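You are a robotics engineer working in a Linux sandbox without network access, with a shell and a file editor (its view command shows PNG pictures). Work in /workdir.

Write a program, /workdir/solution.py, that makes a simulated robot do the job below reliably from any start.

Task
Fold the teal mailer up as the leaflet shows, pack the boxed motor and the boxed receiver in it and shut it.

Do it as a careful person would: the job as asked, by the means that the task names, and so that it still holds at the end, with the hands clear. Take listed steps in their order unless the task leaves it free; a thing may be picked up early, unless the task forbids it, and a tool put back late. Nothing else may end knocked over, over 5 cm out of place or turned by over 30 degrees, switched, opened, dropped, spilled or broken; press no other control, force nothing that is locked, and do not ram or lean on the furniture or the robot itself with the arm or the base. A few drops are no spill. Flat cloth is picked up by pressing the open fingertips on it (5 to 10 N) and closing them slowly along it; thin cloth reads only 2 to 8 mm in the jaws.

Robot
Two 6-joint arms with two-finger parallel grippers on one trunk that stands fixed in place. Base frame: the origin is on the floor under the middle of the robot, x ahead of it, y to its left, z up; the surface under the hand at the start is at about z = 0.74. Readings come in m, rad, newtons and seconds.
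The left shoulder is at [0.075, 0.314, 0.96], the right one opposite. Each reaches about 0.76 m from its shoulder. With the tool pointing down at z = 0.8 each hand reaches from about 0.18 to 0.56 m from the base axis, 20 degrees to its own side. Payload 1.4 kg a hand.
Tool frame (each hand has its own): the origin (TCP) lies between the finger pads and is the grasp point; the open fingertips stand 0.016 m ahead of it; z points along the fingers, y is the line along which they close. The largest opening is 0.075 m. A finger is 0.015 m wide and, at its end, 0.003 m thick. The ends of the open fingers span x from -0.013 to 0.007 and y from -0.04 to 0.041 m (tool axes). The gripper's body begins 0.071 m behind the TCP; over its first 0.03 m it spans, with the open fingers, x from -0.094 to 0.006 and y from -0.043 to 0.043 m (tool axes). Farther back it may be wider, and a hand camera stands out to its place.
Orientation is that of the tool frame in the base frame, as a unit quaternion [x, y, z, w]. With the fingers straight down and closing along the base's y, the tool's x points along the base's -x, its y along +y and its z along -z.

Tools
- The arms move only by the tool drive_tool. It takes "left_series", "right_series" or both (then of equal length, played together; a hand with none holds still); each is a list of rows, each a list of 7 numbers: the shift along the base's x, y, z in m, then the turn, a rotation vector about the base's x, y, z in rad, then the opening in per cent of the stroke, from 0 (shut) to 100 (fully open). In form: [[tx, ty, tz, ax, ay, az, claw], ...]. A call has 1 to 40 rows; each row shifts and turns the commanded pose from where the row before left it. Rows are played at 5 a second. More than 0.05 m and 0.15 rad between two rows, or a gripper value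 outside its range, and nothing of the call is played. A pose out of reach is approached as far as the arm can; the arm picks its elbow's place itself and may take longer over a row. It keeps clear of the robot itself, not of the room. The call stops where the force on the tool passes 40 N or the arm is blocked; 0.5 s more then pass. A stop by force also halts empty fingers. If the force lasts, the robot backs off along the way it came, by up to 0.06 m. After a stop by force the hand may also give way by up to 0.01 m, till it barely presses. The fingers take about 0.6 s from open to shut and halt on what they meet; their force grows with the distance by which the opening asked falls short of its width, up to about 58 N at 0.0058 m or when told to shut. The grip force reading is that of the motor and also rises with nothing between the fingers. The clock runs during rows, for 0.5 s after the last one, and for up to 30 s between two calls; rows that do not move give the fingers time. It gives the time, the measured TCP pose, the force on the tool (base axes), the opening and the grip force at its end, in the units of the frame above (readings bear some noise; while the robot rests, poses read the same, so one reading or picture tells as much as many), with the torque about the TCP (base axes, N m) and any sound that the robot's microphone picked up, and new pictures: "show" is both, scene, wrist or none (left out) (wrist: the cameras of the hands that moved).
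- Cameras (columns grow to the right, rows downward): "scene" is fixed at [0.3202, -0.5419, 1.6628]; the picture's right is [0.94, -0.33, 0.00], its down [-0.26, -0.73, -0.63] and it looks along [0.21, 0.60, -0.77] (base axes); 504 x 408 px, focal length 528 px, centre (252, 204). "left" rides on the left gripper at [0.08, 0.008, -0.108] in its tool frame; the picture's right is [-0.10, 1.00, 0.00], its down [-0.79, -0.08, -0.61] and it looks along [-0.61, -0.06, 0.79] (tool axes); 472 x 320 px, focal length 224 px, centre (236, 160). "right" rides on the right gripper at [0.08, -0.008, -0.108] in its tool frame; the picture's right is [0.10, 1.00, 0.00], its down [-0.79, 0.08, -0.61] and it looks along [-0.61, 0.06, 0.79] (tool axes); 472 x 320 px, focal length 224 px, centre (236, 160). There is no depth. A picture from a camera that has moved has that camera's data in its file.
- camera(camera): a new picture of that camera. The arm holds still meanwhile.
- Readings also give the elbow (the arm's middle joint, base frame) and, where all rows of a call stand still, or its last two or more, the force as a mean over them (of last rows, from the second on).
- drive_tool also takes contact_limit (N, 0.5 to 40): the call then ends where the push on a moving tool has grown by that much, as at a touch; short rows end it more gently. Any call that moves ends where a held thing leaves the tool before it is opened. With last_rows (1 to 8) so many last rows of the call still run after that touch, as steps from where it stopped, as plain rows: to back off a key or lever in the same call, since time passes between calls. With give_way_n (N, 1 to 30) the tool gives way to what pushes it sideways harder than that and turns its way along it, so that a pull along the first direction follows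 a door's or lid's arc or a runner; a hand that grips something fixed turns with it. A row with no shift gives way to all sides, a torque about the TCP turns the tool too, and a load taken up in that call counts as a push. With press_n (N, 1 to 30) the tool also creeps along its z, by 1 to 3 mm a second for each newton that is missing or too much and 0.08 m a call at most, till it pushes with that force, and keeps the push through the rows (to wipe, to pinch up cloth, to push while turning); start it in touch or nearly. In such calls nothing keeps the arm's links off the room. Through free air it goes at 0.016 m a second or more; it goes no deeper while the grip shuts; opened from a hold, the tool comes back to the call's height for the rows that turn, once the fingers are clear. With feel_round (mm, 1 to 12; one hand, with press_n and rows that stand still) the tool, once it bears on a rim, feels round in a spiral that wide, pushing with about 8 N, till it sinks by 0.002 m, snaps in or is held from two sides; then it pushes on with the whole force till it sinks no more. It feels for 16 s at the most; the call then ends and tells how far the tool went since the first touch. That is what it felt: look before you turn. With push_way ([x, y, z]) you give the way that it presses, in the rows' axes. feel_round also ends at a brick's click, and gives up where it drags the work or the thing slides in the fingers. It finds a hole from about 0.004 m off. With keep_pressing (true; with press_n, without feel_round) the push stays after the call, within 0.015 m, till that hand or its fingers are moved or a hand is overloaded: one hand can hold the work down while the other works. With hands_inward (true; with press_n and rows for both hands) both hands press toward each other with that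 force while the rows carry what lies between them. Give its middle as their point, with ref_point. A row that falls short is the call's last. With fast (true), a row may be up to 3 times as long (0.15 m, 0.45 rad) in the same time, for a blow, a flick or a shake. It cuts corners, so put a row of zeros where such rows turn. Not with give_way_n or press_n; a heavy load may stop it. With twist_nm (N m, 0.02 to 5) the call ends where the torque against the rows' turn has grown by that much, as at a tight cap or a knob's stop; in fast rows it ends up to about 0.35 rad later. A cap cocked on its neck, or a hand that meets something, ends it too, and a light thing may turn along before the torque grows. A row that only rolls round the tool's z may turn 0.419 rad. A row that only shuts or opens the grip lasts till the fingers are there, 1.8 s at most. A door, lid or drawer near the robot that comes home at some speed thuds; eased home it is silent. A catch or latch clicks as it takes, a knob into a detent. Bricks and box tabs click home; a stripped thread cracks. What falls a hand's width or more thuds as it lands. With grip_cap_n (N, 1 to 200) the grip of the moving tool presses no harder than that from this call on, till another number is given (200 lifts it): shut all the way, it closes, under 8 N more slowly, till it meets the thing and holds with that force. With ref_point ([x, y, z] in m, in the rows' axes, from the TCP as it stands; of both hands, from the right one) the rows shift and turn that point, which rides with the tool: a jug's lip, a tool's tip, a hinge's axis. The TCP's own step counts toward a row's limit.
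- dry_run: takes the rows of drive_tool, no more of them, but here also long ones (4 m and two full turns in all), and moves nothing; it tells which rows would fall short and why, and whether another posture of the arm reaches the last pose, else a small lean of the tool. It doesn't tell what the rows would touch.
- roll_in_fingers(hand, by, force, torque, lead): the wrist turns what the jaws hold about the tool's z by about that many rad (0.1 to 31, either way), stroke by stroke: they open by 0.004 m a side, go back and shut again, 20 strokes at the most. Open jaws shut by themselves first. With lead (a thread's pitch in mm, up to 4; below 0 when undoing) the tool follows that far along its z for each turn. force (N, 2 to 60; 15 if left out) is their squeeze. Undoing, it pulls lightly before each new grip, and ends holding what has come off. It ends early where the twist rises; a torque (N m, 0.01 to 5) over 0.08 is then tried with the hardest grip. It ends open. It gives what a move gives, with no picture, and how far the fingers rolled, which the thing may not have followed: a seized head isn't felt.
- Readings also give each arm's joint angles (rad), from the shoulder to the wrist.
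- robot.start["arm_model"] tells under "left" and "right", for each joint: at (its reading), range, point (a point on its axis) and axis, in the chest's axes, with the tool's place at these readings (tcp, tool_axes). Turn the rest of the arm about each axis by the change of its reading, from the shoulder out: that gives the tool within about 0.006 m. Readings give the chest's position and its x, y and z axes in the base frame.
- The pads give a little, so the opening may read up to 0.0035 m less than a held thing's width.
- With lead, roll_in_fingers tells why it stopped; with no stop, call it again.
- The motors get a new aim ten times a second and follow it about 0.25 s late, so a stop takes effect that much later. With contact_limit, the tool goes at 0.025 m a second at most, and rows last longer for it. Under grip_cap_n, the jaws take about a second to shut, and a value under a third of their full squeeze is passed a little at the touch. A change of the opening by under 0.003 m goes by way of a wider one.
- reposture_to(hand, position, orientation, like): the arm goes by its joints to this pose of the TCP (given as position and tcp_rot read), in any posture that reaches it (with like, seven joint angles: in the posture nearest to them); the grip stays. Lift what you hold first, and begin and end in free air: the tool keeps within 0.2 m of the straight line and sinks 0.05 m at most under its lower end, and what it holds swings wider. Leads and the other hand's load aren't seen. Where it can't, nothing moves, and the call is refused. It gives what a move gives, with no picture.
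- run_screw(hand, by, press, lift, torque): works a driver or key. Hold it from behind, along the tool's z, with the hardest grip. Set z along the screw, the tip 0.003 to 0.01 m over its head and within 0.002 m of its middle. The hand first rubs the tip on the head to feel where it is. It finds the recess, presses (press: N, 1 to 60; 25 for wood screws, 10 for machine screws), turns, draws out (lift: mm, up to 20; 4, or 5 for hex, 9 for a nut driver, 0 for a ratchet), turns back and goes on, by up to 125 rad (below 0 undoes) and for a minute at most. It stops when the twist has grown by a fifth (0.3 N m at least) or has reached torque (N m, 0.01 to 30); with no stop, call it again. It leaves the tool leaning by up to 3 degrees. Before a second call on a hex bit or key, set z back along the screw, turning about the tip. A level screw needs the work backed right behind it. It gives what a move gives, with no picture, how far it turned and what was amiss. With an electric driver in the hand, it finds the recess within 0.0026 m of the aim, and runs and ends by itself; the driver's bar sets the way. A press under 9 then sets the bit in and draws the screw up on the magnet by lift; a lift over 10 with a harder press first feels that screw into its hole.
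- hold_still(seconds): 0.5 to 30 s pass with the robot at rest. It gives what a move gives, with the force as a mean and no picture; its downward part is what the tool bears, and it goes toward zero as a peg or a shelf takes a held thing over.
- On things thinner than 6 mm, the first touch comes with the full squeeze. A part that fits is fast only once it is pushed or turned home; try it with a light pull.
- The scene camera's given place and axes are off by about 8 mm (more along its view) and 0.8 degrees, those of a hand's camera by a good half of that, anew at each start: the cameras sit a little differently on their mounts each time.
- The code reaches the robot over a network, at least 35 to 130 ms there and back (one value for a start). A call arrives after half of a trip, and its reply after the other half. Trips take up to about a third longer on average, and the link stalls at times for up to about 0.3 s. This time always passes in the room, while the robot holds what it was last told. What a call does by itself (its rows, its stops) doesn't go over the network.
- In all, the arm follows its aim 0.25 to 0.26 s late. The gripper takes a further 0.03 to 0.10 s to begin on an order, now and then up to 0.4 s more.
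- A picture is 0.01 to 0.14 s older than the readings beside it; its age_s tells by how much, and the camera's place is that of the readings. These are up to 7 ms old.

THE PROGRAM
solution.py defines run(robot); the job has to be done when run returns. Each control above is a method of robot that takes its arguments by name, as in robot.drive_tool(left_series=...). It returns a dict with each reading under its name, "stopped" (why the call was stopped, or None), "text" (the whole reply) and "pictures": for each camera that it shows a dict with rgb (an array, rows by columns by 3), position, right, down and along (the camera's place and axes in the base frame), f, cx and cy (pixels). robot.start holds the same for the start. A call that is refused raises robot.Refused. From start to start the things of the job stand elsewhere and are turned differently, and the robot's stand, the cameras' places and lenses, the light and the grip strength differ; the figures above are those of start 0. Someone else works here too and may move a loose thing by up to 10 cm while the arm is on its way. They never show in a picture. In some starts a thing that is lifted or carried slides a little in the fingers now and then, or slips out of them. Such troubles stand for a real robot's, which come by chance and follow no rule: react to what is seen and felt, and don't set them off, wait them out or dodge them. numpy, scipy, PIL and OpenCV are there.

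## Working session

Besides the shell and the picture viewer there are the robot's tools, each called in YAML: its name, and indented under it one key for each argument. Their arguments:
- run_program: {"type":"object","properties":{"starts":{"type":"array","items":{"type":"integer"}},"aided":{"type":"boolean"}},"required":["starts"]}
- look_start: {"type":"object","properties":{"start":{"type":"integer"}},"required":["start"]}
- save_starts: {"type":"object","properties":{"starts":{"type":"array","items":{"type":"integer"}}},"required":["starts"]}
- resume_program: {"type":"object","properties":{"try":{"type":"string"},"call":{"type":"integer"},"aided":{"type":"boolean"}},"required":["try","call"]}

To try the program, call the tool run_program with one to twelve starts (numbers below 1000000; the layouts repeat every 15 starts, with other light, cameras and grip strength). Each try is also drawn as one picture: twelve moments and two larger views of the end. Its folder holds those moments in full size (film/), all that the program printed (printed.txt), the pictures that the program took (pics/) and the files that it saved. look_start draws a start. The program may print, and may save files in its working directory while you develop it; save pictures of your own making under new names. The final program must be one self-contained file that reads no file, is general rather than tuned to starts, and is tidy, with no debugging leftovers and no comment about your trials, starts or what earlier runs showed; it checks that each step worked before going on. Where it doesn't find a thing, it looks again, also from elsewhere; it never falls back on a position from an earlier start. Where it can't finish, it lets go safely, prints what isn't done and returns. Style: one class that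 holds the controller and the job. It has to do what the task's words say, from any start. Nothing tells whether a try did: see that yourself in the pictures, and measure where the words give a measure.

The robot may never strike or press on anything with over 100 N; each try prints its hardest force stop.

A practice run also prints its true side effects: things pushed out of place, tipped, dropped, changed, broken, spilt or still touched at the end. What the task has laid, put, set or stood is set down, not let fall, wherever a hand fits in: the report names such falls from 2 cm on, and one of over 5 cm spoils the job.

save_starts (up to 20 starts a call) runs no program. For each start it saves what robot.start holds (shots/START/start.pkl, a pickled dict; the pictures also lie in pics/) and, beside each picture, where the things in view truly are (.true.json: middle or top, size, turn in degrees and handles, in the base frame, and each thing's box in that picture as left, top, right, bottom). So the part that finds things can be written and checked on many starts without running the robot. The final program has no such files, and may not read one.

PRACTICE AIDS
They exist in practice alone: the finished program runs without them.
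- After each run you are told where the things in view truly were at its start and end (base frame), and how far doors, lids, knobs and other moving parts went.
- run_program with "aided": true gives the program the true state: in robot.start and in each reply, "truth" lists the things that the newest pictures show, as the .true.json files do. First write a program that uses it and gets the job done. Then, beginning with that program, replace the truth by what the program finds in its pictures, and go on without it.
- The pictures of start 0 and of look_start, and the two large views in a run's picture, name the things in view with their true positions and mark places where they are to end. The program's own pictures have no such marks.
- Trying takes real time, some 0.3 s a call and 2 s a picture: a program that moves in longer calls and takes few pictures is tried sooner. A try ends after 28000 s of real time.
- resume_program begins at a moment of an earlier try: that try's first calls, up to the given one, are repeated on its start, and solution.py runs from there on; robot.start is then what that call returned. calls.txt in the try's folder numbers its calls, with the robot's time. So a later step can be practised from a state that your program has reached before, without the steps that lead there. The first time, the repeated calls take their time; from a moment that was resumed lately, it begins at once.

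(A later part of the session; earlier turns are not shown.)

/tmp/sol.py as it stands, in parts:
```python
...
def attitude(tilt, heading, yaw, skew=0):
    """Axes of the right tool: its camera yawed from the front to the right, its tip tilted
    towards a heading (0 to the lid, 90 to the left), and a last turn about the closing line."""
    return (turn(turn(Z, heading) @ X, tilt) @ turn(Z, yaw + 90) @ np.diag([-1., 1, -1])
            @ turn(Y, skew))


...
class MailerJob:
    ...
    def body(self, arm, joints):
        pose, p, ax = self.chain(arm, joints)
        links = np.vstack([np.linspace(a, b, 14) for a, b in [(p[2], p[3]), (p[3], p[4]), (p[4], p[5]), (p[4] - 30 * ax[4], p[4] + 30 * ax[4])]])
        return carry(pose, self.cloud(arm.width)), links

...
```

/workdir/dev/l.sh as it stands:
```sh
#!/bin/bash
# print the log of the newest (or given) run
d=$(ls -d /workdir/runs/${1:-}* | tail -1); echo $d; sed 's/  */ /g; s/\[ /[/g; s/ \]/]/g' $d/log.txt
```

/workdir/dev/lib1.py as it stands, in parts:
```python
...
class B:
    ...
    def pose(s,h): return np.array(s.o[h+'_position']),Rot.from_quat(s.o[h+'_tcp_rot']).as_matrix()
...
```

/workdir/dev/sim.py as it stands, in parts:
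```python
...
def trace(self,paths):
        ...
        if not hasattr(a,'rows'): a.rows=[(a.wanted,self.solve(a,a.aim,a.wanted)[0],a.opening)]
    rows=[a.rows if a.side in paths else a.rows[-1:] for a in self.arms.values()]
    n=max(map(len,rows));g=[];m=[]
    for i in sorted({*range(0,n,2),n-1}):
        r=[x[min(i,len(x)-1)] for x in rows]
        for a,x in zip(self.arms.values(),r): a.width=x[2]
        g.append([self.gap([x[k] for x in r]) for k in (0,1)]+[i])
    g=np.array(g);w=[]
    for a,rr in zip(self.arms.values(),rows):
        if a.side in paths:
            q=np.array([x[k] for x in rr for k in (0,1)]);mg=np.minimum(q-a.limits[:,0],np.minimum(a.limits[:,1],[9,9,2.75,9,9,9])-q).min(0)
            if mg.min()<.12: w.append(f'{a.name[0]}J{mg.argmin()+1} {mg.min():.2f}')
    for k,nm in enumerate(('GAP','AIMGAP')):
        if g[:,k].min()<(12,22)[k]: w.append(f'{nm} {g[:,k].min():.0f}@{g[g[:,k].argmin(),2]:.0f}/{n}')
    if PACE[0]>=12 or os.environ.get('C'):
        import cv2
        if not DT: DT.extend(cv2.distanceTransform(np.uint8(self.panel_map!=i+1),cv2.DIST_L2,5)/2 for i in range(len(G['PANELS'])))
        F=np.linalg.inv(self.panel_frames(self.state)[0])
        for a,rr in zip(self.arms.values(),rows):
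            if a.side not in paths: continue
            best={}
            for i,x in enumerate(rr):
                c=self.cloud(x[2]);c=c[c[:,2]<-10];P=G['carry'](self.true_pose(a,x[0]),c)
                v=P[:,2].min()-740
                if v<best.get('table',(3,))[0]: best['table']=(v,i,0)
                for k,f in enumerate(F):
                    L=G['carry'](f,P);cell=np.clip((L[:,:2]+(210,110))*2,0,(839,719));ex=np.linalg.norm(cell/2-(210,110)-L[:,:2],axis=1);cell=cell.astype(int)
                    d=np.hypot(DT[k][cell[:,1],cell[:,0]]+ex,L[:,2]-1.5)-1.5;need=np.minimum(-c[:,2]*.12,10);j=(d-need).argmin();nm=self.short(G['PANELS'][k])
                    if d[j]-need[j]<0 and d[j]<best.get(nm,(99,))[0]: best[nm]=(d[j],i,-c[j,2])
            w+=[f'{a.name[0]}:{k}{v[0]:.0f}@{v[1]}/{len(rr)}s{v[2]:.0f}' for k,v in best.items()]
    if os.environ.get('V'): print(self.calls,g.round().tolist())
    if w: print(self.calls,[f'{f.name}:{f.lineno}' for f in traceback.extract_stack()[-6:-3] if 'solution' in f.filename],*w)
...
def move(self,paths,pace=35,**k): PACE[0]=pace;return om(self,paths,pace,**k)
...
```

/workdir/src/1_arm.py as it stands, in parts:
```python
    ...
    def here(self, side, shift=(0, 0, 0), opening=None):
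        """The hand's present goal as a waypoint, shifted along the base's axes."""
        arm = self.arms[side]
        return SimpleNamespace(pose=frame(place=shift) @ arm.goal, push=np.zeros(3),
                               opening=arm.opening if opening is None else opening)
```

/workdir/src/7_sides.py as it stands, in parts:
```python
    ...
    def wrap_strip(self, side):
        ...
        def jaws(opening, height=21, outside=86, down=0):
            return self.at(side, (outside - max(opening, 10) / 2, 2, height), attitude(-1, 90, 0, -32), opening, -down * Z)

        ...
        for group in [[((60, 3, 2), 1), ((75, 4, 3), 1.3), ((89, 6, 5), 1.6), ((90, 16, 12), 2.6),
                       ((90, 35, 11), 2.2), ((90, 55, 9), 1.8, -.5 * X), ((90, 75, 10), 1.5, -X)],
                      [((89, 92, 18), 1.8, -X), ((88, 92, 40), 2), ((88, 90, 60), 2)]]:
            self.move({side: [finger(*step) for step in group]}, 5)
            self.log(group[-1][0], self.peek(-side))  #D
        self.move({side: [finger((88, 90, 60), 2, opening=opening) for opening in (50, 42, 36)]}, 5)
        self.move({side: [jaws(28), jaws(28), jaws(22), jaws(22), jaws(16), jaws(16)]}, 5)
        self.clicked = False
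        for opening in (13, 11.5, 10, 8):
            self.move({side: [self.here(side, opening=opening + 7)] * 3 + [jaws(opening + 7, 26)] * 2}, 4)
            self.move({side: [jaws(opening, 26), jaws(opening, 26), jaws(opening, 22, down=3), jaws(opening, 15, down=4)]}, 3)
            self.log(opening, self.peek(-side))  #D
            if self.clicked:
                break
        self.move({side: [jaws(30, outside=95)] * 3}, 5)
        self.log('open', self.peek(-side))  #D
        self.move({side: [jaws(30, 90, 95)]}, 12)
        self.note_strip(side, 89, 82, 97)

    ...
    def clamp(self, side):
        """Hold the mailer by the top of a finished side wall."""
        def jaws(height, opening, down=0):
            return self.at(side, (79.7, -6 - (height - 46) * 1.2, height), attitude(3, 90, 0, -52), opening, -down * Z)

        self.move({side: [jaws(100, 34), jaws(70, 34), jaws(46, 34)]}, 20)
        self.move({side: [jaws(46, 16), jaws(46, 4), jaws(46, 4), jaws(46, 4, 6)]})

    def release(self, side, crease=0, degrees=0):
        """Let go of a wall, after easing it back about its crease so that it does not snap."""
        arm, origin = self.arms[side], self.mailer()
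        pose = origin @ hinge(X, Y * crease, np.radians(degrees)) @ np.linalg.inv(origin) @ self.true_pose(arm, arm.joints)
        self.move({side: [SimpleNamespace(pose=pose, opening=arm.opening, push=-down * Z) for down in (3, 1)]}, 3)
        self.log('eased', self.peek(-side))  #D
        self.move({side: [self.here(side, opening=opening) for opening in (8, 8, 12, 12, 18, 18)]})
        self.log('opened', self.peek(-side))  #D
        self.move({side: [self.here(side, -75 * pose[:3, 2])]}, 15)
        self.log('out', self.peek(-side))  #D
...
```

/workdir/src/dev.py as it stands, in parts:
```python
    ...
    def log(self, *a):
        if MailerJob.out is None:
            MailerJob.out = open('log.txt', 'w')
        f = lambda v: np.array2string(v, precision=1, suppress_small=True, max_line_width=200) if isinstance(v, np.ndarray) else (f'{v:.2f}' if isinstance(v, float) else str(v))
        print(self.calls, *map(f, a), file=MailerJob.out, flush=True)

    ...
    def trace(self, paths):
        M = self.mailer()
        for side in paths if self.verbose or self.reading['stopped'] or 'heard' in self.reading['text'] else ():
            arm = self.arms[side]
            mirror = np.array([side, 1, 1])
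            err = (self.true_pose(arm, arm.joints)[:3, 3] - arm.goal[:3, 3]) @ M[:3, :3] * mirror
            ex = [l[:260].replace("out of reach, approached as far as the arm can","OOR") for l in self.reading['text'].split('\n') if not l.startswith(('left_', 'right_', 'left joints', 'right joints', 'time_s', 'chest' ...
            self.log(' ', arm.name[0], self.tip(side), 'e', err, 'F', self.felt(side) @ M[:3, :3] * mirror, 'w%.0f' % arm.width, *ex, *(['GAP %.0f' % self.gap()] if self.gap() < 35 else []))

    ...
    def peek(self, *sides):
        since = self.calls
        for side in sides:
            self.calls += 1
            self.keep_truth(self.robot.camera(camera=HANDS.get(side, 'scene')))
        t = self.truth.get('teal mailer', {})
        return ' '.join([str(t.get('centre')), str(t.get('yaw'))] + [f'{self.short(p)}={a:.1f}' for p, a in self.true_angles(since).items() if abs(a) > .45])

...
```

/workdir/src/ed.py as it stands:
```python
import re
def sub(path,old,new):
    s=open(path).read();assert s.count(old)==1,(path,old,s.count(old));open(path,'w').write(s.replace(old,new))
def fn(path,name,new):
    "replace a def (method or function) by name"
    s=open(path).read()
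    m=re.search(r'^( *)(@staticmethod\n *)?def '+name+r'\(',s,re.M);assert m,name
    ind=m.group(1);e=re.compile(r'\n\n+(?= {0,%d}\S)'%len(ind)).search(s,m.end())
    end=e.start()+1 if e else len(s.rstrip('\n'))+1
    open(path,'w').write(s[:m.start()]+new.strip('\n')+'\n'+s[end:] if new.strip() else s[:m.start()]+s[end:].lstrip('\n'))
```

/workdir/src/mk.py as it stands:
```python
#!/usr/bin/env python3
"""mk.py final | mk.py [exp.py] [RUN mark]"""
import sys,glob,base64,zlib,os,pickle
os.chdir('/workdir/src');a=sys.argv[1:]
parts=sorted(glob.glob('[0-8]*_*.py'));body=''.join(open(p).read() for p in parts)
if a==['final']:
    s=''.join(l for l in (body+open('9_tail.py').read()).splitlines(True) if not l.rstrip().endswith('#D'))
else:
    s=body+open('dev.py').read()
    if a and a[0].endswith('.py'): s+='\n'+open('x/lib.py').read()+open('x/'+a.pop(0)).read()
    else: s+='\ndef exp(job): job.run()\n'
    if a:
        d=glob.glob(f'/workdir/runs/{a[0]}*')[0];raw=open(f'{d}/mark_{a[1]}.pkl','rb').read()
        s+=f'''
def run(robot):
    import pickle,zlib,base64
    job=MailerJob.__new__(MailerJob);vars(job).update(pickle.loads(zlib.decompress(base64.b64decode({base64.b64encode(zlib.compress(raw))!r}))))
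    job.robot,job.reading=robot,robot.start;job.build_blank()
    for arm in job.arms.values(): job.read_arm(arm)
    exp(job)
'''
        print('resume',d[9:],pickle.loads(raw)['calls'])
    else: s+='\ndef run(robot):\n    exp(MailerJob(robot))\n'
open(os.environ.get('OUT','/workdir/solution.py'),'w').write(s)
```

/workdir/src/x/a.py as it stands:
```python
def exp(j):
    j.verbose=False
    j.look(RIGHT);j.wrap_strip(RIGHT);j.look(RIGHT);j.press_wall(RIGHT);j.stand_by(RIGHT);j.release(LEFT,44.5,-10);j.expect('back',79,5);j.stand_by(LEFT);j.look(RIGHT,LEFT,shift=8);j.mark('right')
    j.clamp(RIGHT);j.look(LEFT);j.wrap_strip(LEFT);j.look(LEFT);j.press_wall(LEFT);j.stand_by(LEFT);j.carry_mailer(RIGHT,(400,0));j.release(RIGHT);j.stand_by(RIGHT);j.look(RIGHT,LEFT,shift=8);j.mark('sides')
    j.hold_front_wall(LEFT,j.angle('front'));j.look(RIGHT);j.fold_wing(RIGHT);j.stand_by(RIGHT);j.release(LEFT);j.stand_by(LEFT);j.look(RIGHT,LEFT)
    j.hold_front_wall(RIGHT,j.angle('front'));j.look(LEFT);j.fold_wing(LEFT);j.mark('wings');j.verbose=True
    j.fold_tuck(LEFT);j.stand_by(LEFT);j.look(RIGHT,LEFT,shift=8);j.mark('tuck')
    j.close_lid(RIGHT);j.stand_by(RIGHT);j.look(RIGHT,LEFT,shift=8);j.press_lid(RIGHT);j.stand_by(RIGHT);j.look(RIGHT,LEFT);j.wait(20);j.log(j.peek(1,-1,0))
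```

```bash
cd /workdir; python3 - <<'E'
s=open('dev/sim.py').read()
s=s.replace("    if os.environ.get('V')","""    for a,rr in zip(self.arms.values(),rows):
        if a.side in paths:
            B=[self.body(a,x[k]) for x in rr[::2]+rr[-1:] for k in (0,1)]
            r=min(min(np.hypot(*b[0][:,:2].T).min(),np.hypot(*b[1][:,:2].T).min()-36) for b in B)
            if r<float(os.environ.get('R',150)): w.append(f'{a.name[0]}BODY {r:.0f} J3 {max(x[1][2] for x in rr):.2f}')
    if os.environ.get('V')""")
open('dev/sim.py','w').write(s)
E
R=190 python3 dev/sim.py | grep BODY | cut -c1-150; grep -n "calls\|drive" runs/086*/calls.txt | tail -2; ls runs/086*
```

```text
257 ['run:1465', 'exp:1454', 'release:1159'] rBODY 173 J3 2.54
280:280 578.4 s drive_tool
282:282 580.3 s drive_tool
calls.txt
film
film.png
log.txt
look_206.pkl
look_224.pkl
look_240.pkl
look_243.pkl
look_269.pkl
mark_right.pkl
pics
printed.txt
solution.py
v206_r.jpg
v224_r.jpg
v240_l.jpg
v240_r.jpg
v243_l.jpg
v269_l.jpg
```

```bash
cd /workdir/src; sed -i "s/os.environ.get('R',150)/os.environ.get('R',192)/" ../dev/sim.py; python3 - <<'E'
from ed import *
sub('7_sides.py',"[self.here(side, -75 * pose[:3, 2])]","[self.here(side, 40 * Z - 35 * pose[:3, 2])]")
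sub('7_sides.py',"attitude(3, 90, 0, -52)","attitude(1.5, 90, 0, -52)")
sub('7_sides.py',"jaws(46, 4, 6)","jaws(46, 4, 8)")
sub('7_sides.py',"""        for opening in (13, 11.5, 10, 8):
            self.move({side: [self.here(side, opening=opening + 7)] * 3 + [jaws(opening + 7, 26)] * 2}, 4)
            self.move({side: [jaws(opening, 26), jaws(opening, 26), jaws(opening, 22, down=3), jaws(opening, 15, down=4)]}, 3)
            self.log(opening, self.peek(-side))  #D
            if self.clicked:
                break
""","""        for opening in (12.3, 11.4, 10.7, 10, 9.3, 8.5):
            self.move({side: [jaws(opening + 4, 27)] * 2 + [jaws(opening, 27)] * 2 + [jaws(opening, 23, down=3), jaws(opening, 17, down=4)]
                       + [jaws(opening + 4, 17, down=4)] * 4}, 3)
            self.log(opening, self.peek(-side))  #D
            if self.clicked:
                break
""")
sub('dev.py',"if self.verbose or self.reading['stopped'] or 'heard' in self.reading['text']","if self.verbose or self.reading['stopped'] or 'heard' in self.reading['text'] or 'approached' in self.reading['text']")
E
sed -i '/j.look(RIGHT);j.wrap_strip(RIGHT)/d' x/a.py
./mk.py a.py 086 right; python3 ../dev/sim.py
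```

```text
resume runs/086_start11 240
242 ['run:1464', 'exp:1453', 'clamp:1149'] r:Ro-1@3/6s14 r:Rt2@1/6s33 r:Rfe2@1/6s21 r:Ri-0@1/6s21
243 ['run:1464', 'exp:1453', 'wrap_strip:1080'] lJ3 0.07
244 ['run:1464', 'exp:1453', 'wrap_strip:1081'] lJ3 0.07
245 ['run:1464', 'exp:1453', 'wrap_strip:1085'] lJ3 0.09
248 ['run:1464', 'exp:1453', 'wrap_strip:1088'] AIMGAP 18@4/9
256 ['run:1464', 'exp:1453', 'wrap_strip:1098'] l:Li0@0/8s14
264 ['run:1464', 'exp:1453', 'release:1157'] r:Ro-1@1/6s21 r:Rt1@3/6s33 r:Ri3@1/6s33
278 ['run:1464', 'exp:1454', 'release:1157'] l:front4@1/6s33
294 ['exp:1456', 'fold_tuck:1210', 'release:1157'] r:front4@1/6s33
295 ['exp:1456', 'fold_tuck:1210', 'release:1159'] AIMGAP 19@4/7
298 ['run:1464', 'exp:1456', 'fold_tuck:1214'] lJ3 0.08
ok t=199
```

resume_program:
  try: "runs/086_start11"
  call: 240
  aided: true

```text
start 11: the program crashed; ended at 742 s after 115 calls; force stops 0; side effects: mb box on the floor; picture: runs/087_start11/film.png
truly, at the start (base frame, m): teal mailer middle [0.485, -0.05, 0.741], turned -88.0 degrees; boxed motor middle [0.521, 0.229, 0.75], turned -107.0 degrees; teal mailer inside top [0.489, -0.05, 0.743], turned -88.0 degrees; boxed receiver middle [0.601, -0.247, 0.748], turned -136.0 degrees; stubby aerial middle [0.418, 0.51, 0.761], turned -90.0 degrees; pink drone battery middle [0.42, 0.42, 0.753], turned -93.0 degrees; red thumb nut middle [0.416, -0.503, 0.747], turned -90.0 degrees; red thumb nut middle [0.416, -0.555, 0.747], turned -90.0 degrees; purple thumb nut middle [0.418, 0.563, 0.748], turned -90.0 degrees; guard post middle [0.49, -0.515, 0.784], turned -90.0 degrees; guard post middle [0.49, -0.56, 0.784], turned -90.0 degrees; brass spacer block middle [0.416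, -0.635, 0.746], turned -87.0 degrees; guard post middle [0.49, -0.605, 0.784], turned -90.0 degrees; yellow push-on propeller middle [0.548, 0.408, 0.748], turned -39.0 degrees; red push-on propeller middle [0.548, 0.533, 0.748], turned -70.0 degrees; top plate middle [0.418, 0.725, 0.746], turned -88.0 degrees
truly, at the end (base frame, m): boxed motor middle [0.521, 0.229, 0.75], turned -107.0 degrees; boxed receiver middle [0.601, -0.247, 0.748], turned -136.0 degrees; pink drone battery middle [0.42, 0.42, 0.753], turned -93.0 degrees; yellow push-on propeller middle [0.548, 0.408, 0.748], turned -39.0 degrees; red thumb nut middle [0.416, -0.503, 0.747], turned -90.0 degrees; guard post middle [0.49, -0.515, 0.784], turned -90.0 degrees; stubby aerial middle [0.418, 0.51, 0.761], turned -90.0 degrees; red thumb nut middle [0.416, -0.555, 0.747], turned -90.0 degrees; yellow push-on propeller middle [0.674, 0.412, 0.748], turned -8.0 degrees; guard post middle [0.49, -0.56, 0.784], turned -90.0 degrees; purple thumb nut middle [0.418, 0.563, 0.748], turned -90.0 degrees; red push-on propeller middle [0.548, 0.533, 0.748], turned -70.0 degrees; guard post middle [0.49, -0.605, 0.784], turned -90.0 degrees; brass spacer block middle [0.416, -0.635, 0.746], turned -87.0 degrees
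truly, parts that move: teal mailer left back ear turns from 90 (shut) to 0 (open) degrees: 77.9 at the start, 77.5 to 93.8 on the way, 89.2 at the end; teal mailer left outer wall turns from 90 (shut) to 0 (open) degrees: 25.5 at the start, 21.1 to 91 on the way, 89.4 at the end; teal mailer left front ear turns from 90 (shut) to 0 (open) degrees: 84 at the start, 83.9 to 93.8 on the way, 89.2 at the end; teal mailer left wall top turns from 90 (shut) to 0 (open) degrees: 1.2 at the start, 1.1 to 87.4 on the way, 84.6 at the end; teal mailer left lid wing turns from 90 (shut) to 0 (open) degrees: 0 at the start, 0 to 148.9 on the way, 86.5 at the end; teal mailer left inner wall turns from 90 (shut) to 0 (open) degrees: 1.3 at the start, 1.2 to 105.6 on the way, 94.6 at the end; teal mailer back wall turns from 90 (shut) to 0 (open) degrees: 88.6 at the start, 78.5 to 89.8 on the way, 78.8 at the end; teal mailer right inner wall turns from 90 (shut) to 0 (open) degrees: 1.2 at the start, 1.2 to 99.3 on the way, 94.9 at the end
Traceback (most recent call last):
  File "solution.py", line 1464, in run
    exp(job)
    ~~~^^^^^
  File "solution.py", line 1457, in exp
    j.close_lid(RIGHT);j.stand_by(RIGHT);j.look(RIGHT,LEFT,shift=8);j.press_lid(RIGHT);j.stand_by(RIGHT);j.look(RIGHT,LEFT);j.wait(20);j.log(j.peek(1,-1,0))
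                                         ~~~~~~^^^^^^^^^^^^^^^^^^^^
  File "solution.py", line 638, in look
    assert fit.share > .4  #D
           ^^^^^^^^^^^^^^
AssertionError
```

```bash
cd /workdir; dev/l.sh | cut -c1-230
```

```text
/workdir/runs/087_start11
243 LOOK [-1] 0.89/249 [426.6 -6.2] -74.2 d [1.4 -0.3] front=80(80) back=80(80) lid=-15(-15) Rfe=89(89) Rbe=89(89) Ro=90(89) Rt=86~4(86) Ri=94~4(94) Lfe=84 Lbe=79 Lo=30
247 (90, 75, 10) [0.425, -0.018, 0.741] -76.0 front=79.8 Rfe=89.2 Rbe=89.2 Ro=89.4 Rt=85.4 Ri=95.0 Lfe=93.7 Lbe=93.8 Lo=91.0 Lt=75.2 Li=12.2
249 (88, 90, 60) [0.425, -0.018, 0.741] -76.0 front=79.9 Rfe=89.2 Rbe=89.2 Ro=89.4 Rt=85.4 Ri=95.0 Lfe=89.2 Lbe=89.2 Lo=89.4 Lt=87.3 Li=63.7
253 12.30 [0.427, -0.02, 0.741] -77.0 front=79.8 back=79.7 Rfe=89.2 Rbe=89.2 Ro=89.4 Rt=85.6 Ri=94.9 Lfe=89.2 Lbe=89.2 Lo=89.5 Lt=70.7 Li=105.0
255 11.40 [0.427, -0.02, 0.741] -77.0 front=79.8 back=79.7 Rfe=89.2 Rbe=89.2 Ro=89.4 Rt=85.5 Ri=94.9 Lfe=89.3 Lbe=89.3 Lo=89.6 Lt=70.7 Li=105.6
257 10.70 [0.427, -0.02, 0.741] -77.0 front=79.8 Rfe=89.2 Rbe=89.2 Ro=89.4 Rt=85.5 Ri=94.9 Lfe=89.3 Lbe=89.3 Lo=89.5 Lt=78.2 Li=101.5
258 l [82.7 -4.8 8.3] e [3.7 -6.8 -8.7] F [0.7 -0.4 -0.1] w14 heard: click GAP 26
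259 10 [0.427, -0.02, 0.741] -77.0 front=79.8 Rfe=89.2 Rbe=89.2 Ro=89.4 Rt=85.5 Ri=95.0 Lfe=89.3 Lbe=89.3 Lo=89.5 Lt=80.2 Li=100.2
261 open [0.427, -0.02, 0.742] -77.0 front=79.8 Rfe=89.2 Rbe=89.2 Ro=89.4 Rt=85.5 Ri=95.0 Lfe=89.2 Lbe=89.2 Lo=89.5 Lt=79.7 Li=99.5
263 LOOK [-1] 0.96/134 [429.8 -4.] -74.2 d [3.2 2.2] front=80(80) back=81 lid=-15 Rfe=89(89) Rbe=89(89) Ro=90(89) Rt=86~4(86) Ri=95~4(95) Lfe=89(89) Lbe=89(89) Lo=89(90) Lt=80~4(80) Li=100~4(100)
266 pressed [0.427, -0.02, 0.741] -77.0 front=79.8 Rfe=89.2 Rbe=89.2 Ro=89.4 Rt=85.4 Ri=95.1 Lfe=89.2 Lbe=89.2 Lo=89.4 Lt=84.6 Li=94.7
269 free [0.427, -0.02, 0.742] -77.0 front=79.9 Rfe=89.2 Rbe=89.2 Ro=89.4 Rt=85.4 Ri=95.1 Lfe=89.2 Lbe=89.2 Lo=89.4 Lt=84.9 Li=94.3
273 eased [0.398, -0.016, 0.742] -92.0 front=79.9 back=79.6 lid=-14.5 Rfe=89.2 Rbe=89.2 Ro=89.4 Rt=85.6 Ri=94.9 Lfe=89.2 Lt=84.9
275 opened [0.398, -0.016, 0.741] -92.0 front=79.9 back=79.6 lid=-14.5 Rfe=89.2 Rbe=89.2 Ro=89.4 Rt=84.6 Ri=94.7 Lfe=89.2 Lt=84.9
277 out [0.398, -0.016, 0.741] -92.0 front=79.9 back=79.6 lid=-14.5 Rfe=89.2 Rbe=89.2 Ro=89.4 Rt=84.6 Ri=94.7 Lfe=89.2 Lt=84.9
280 LOOK [1, -1] 0.88/366 [398.5 -2.8] -90.2 d [-1.5 -2.8] front=80 back=81 lid=-16 Rfe=89(89) Rbe=89(89) Ro=89(89) Rt=85~4(85) Ri=95~4(95) Lfe=89(89) Lbe=89(89) Lo=90(89) Lt=85~4(85) Li=94~4(94)
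280 MARK sides t=578
284 LOOK [1] 0.89/141 [401.1 0.] -89.4 d [2.6 2.8] front=79(80) back=80(80) lid=-15 Rfe=89(89) Rbe=89 Ro=89(89) Rt=85~4(85) Ri=95~4(95) Lfe=89(89) Lbe=89(89) Lo=89(89) Lt=85~4(85) Li=94~4(94)
289 wing [0.407, -0.011, 0.742] -88.0 front=79.7 lid=-19.5 tuck=-1.3 Rbe=89.2 Rw=126.1 Ro=89.4 Rt=84.5 Ri=94.7 Lfe=89.2 Lbe=89.2 Lo=89.4 Lt=84.9 Li=94.4
293 LOOK [1] 0.95/146 [406. 5.9] -86.3 d [4.9 5.9] front=80(80) back=79(79) lid=-11(-11) Rfe=89 Rbe=89 Rw=75(75) Ro=89(89) Rt=85~4(84) Ri=95~4(95) Lfe=89(89) Lbe=89(89) Lo=89(89) Lt=85~4(85) Li=94~4(94)
296 eased [0.407, -0.011, 0.742] -89.0 front=79.6 back=79.1 lid=-11.1 Rfe=89.2 Ro=89.4 Rt=84.5 Ri=94.7 Lfe=89.2 Lbe=89.2 Lo=89.4 Lt=84.8 Li=94.4
298 opened [0.407, -0.011, 0.741] -89.0 front=79.6 back=79.1 lid=-11.1 Rfe=89.2 Ro=89.4 Rt=84.5 Ri=94.7 Lfe=89.2 Lbe=89.2 Lo=89.4 Lt=84.8 Li=94.4
300 out [0.407, -0.011, 0.741] -89.0 front=79.6 back=79.1 lid=-11.1 Rfe=89.2 Rw=74.6 Ro=89.4 Rt=84.5 Lfe=89.2 Lbe=89.2 Lo=89.4 Lt=84.8 Li=94.4
303 LOOK [1, -1] 0.88/352 [407.3 4.7] -86.4 d [1.4 -1.2] front=79 back=80 lid=-12(-11) tuck=-3 Rfe=89(89) Rbe=89(89) Rw=75(75) Ro=90(89) Rt=84~4(84) Ri=95~4(95) Lfe=89(89) Lbe=89(89) Lo=90(89) Lt=85~4(85) Li=94~4(94)
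307 LOOK [-1] 0.94/162 [408.3 1.5] -86.8 d [1. -3.2] front=78(80) back=80(79) lid=-12 tuck=-3 Rfe=89(89) Rbe=89(89) Rw=75(75) Ro=89(89) Rt=84~4(84) Ri=95~4(95) Lfe=89(89) Lbe=89 Lo=89(89) Lt=85~4(85) Li=94~4(94)
312 wing [0.412, -0.012, 0.742] -91.0 front=79.6 lid=-19.5 tuck=-1.2 Rfe=89.2 Rbe=89.2 Ro=89.4 Rt=84.5 Ri=94.7 Lbe=89.2 Lw=148.8 Lo=89.4 Lt=84.8 Li=94.4
316 LOOK [-1] 0.90/134 [411.9 -1.2] -88.8 d [3.6 -2.7] front=79(79) back=79(79) lid=-13 tuck=-3 Rfe=89(89) Rbe=89(89) Rw=74(74) Ro=89(89) Rt=84~4(84) Ri=95~4(95) Lfe=89 Lbe=89(89) Lw=87(87) Lo=88(89) Lt=85~4(85) Li=94~4(94)
316 MARK wings t=658
317 l [94.6 111.6 169.] e [-0.4 2.9 0.1] F [-0.2 0. -0.4] w49
318 l [48.1 75.9 168.5] e [0.1 0.5 1.6] F [-0.5 0.5 -1.3] w2
319 tuck pinched 1.90 [0.412, -0.012, 0.742] -91.0 front=79.1 back=78.6 lid=-4.8 tuck=20.5 Rfe=89.2 Rbe=89.2 Rw=74.5 Ro=89.4 Rt=84.4 Ri=94.8 Lw=86.6 Lt=84.7 Li=94.5
320 l [49.8 64.2 155.5] e [1.8 -1.7 -1.3] F [-0.6 1.1 -3.3] w2
321 tuck folded [0.412, -0.012, 0.741] -91.0 front=79.0 back=78.6 lid=-9.7 tuck=65.8 Rfe=89.2 Rbe=89.2 Rw=74.5 Ro=89.4 Rt=84.4 Ri=94.8 Lw=86.6 Lt=84.7 Li=94.5
322 r [32.7 -50.4 35.] e [-2.7 0.6 1.4] F [0.6 -0.1 -0.7] w2 GAP 34
323 eased [0.413, -0.012, 0.741] -91.0 front=79.0 back=78.6 lid=-9.7 tuck=65.8 Rfe=89.2 Rbe=89.2 Rw=74.5 Ro=89.4 Rt=84.4 Ri=94.8 Lw=86.6 Lt=84.7
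324 r [33.8 -48.8 34.5] e [-1.6 2.2 0.9] F [1.1 -1.1 2.3] w18 GAP 34
325 opened [0.413, -0.012, 0.742] -91.0 front=79.0 back=78.6 lid=-9.7 tuck=65.9 Rfe=89.2 Rbe=89.2 Rw=74.5 Ro=89.4 Rt=84.4 Ri=94.8 Lw=86.6 Lt=84.7
326 r [57.7 -55.6 100.3] e [0.1 0.2 0.] F [0.7 -0.7 1.4] w18 GAP 24
327 out [0.413, -0.012, 0.741] -91.0 front=79.0 lid=-9.7 tuck=65.9 Rfe=89.2 Rbe=89.2 Rw=74.5 Ro=89.4 Rt=84.4 Ri=94.8 Lbe=89.2 Lw=86.6 Lt=84.7
328 r [190.6 -21. 128.5] e [0.6 -1. -1.5] F [0.2 0. 1.5] w0
329 l [49.4 58.1 144.8] e [1.4 -2.3 -3.9] F [-1.7 2.9 -5.6] w2
330 tuck most [0.412, -0.012, 0.742] -90.0 back=78.5 lid=-9.5 tuck=87.3 Rfe=89.2 Rw=74.5 Rt=84.4 Lfe=89.2 Lbe=89.2 Lw=86.6 Lo=89.4 Lt=84.7 Li=94.6
331 l [51.3 3.9 153.6] e [3.3 3.7 3.4] F [-0.2 -1.5 -2.4] w2
332 lid forward [0.391, -0.01, 0.742] -90.0 front=79.0 back=78.6 lid=13.3 tuck=59.6 Rw=74.5 Rt=84.4 Lfe=89.2 Lbe=89.2 Lw=86.6 Lo=89.4 Lt=84.7 Li=94.6
334 l [47.3 36.9 162.3] e [-0.7 -0.7 -0.7] F [-1.2 1.5 -0.9] w30
335 l [75.2 9.6 194.4] e [-0.8 -0.3 0.6] F [-0.6 1.1 -0.5] w30
336 l [189.7 -21.4 129.1] e [-0.3 -1.4 -0.9] F [0.1 0.2 0.2] w0
338 LOOK [1, -1] 0.83/354 [395.8 -1.3] -88.8 d [-16.2 -0.1] front=79 back=79 lid=3 tuck=46(44) Rfe=89(89) Rbe=89(89) Rw=75(74) Ro=89(89) Rt=84~4(84) Ri=95~4(95) Lfe=89(89) Lbe=89(89) Lw=86(87) Lo=89(89) Lt=85~4(85) Li=95~4(95)
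338 MARK tuck t=703
339 r [-0.9 85.1 195.7] e [-0.9 0.2 6.2] F [-0.7 0.8 -2.4] w70
340 r [-2.8 18.4 132.] e [-2.8 25. 22.2] F [-1.6 -1.8 -6.4] w70
341 A [0.39, -0.015, 0.743] -91.0 front=79.1 back=78.9 lid=11.6 tuck=46.6 Rbe=89.2 Rw=73.6 Rt=84.4 Ri=94.9 Lbe=89.2 Lw=86.5 Lt=84.6 Li=94.6
342 r [-4.7 36.9 130.4] e [-4.7 47.9 42.6] F [-3.1 -2.6 -10.1] w50
343 B 49.90 [0.39, -0.013, 0.75] -91.0 front=79.1 back=78.9 lid=19.3 tuck=45.8 Rbe=89.2 Rw=73.6 Rt=84.4 Ri=94.9 Lbe=89.2 Lw=86.5 Lt=84.6 Li=94.6
344 r [-9.3 16.5 107.2] e [-9.3 34.3 39.3] F [-2.5 0.1 -10.6] w53
345 C [0.359, -0.01, 0.745] -91.0 front=79.1 back=78.8 lid=12.8 tuck=54.4 Rbe=89.2 Rw=73.6 Rt=84.4 Ri=94.9 Lbe=89.2 Lw=86.5 Lt=84.6 Li=94.6
346 r [2.1 -27.3 81.4] e [2.1 3.1 1.8] F [-0.1 -1.3 -1.1] w72
347 D [0.241, -0.016, 0.245] -86.0 tuck=39.7
348 r [9. -43.1 49.8] e [9. -7.8 -11.8] F [-0.2 -0.7 0.9] w72 heard: thud
349 E [0.382, 0.014, 0.045] -43.0
351 r [20.2 -39.1 118.] e [-0.4 0.1 0.2] F [0. -0. -0.] w72
352 F [0.382, 0.014, 0.045] -43.0
353 r [189.3 -21.5 129.7] e [-0.7 -1.5 -0.3] F [0.4 0.2 1.6] w0
355 LOOK [1, -1] 0.00/214 [395.8 -1.3] -88.8 d [0. 0.] front=79 back=85~5 lid=95~6 tuck=90~8 Rfe=89 Rbe=89 Rw=75 Ro=89 Rt=84~4 Ri=95~4 Lfe=89 Lbe=89 Lw=86 Lo=89 Lt=85~4 Li=95~4
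```

```bash
cd /workdir; ls; ls src src/x dev; wc -l src/*.py
```

```text
dev
pics
runs
shots
solution.py
src
start0
dev:
a1.py
a2.py
a3.py
a4.py
a5.py
a6.py
a7.py
a8.py
arm.py
d1.py
d2.py
d3.py
d4.py
d5.py
d6.py
des.py
e1.py
e2.py
e3.py
e4.py
e5.py
e6.py
e7.py
ed.py
f1.py
f2.py
f3.py
fits.pkl
g1.py
g2.py
g3.py
g4.py
h1.py
kin.py
l.sh
lib0.py
lib1.py
mk.sh
mont.py
o1.py
o2.py
opt.py
poses.pkl
sim.py
t1.py
util.py
v.py

src:
0_head.py
1_arm.py
2_see.py
3_cal.py
4_lay.py
5_tools.py
6_walls.py
7_sides.py
8_lid.py
9_tail.py
dev.py
ed.py
mk.py
x

src/x:
a.py
b.py
lib.py
  152 src/0_head.py
  196 src/1_arm.py
  298 src/2_see.py
  114 src/3_cal.py
   42 src/4_lay.py
   69 src/5_tools.py
  165 src/6_walls.py
  131 src/7_sides.py
   93 src/8_lid.py
    3 src/9_tail.py
  105 src/dev.py
   10 src/ed.py
   24 src/mk.py
 1402 total
```

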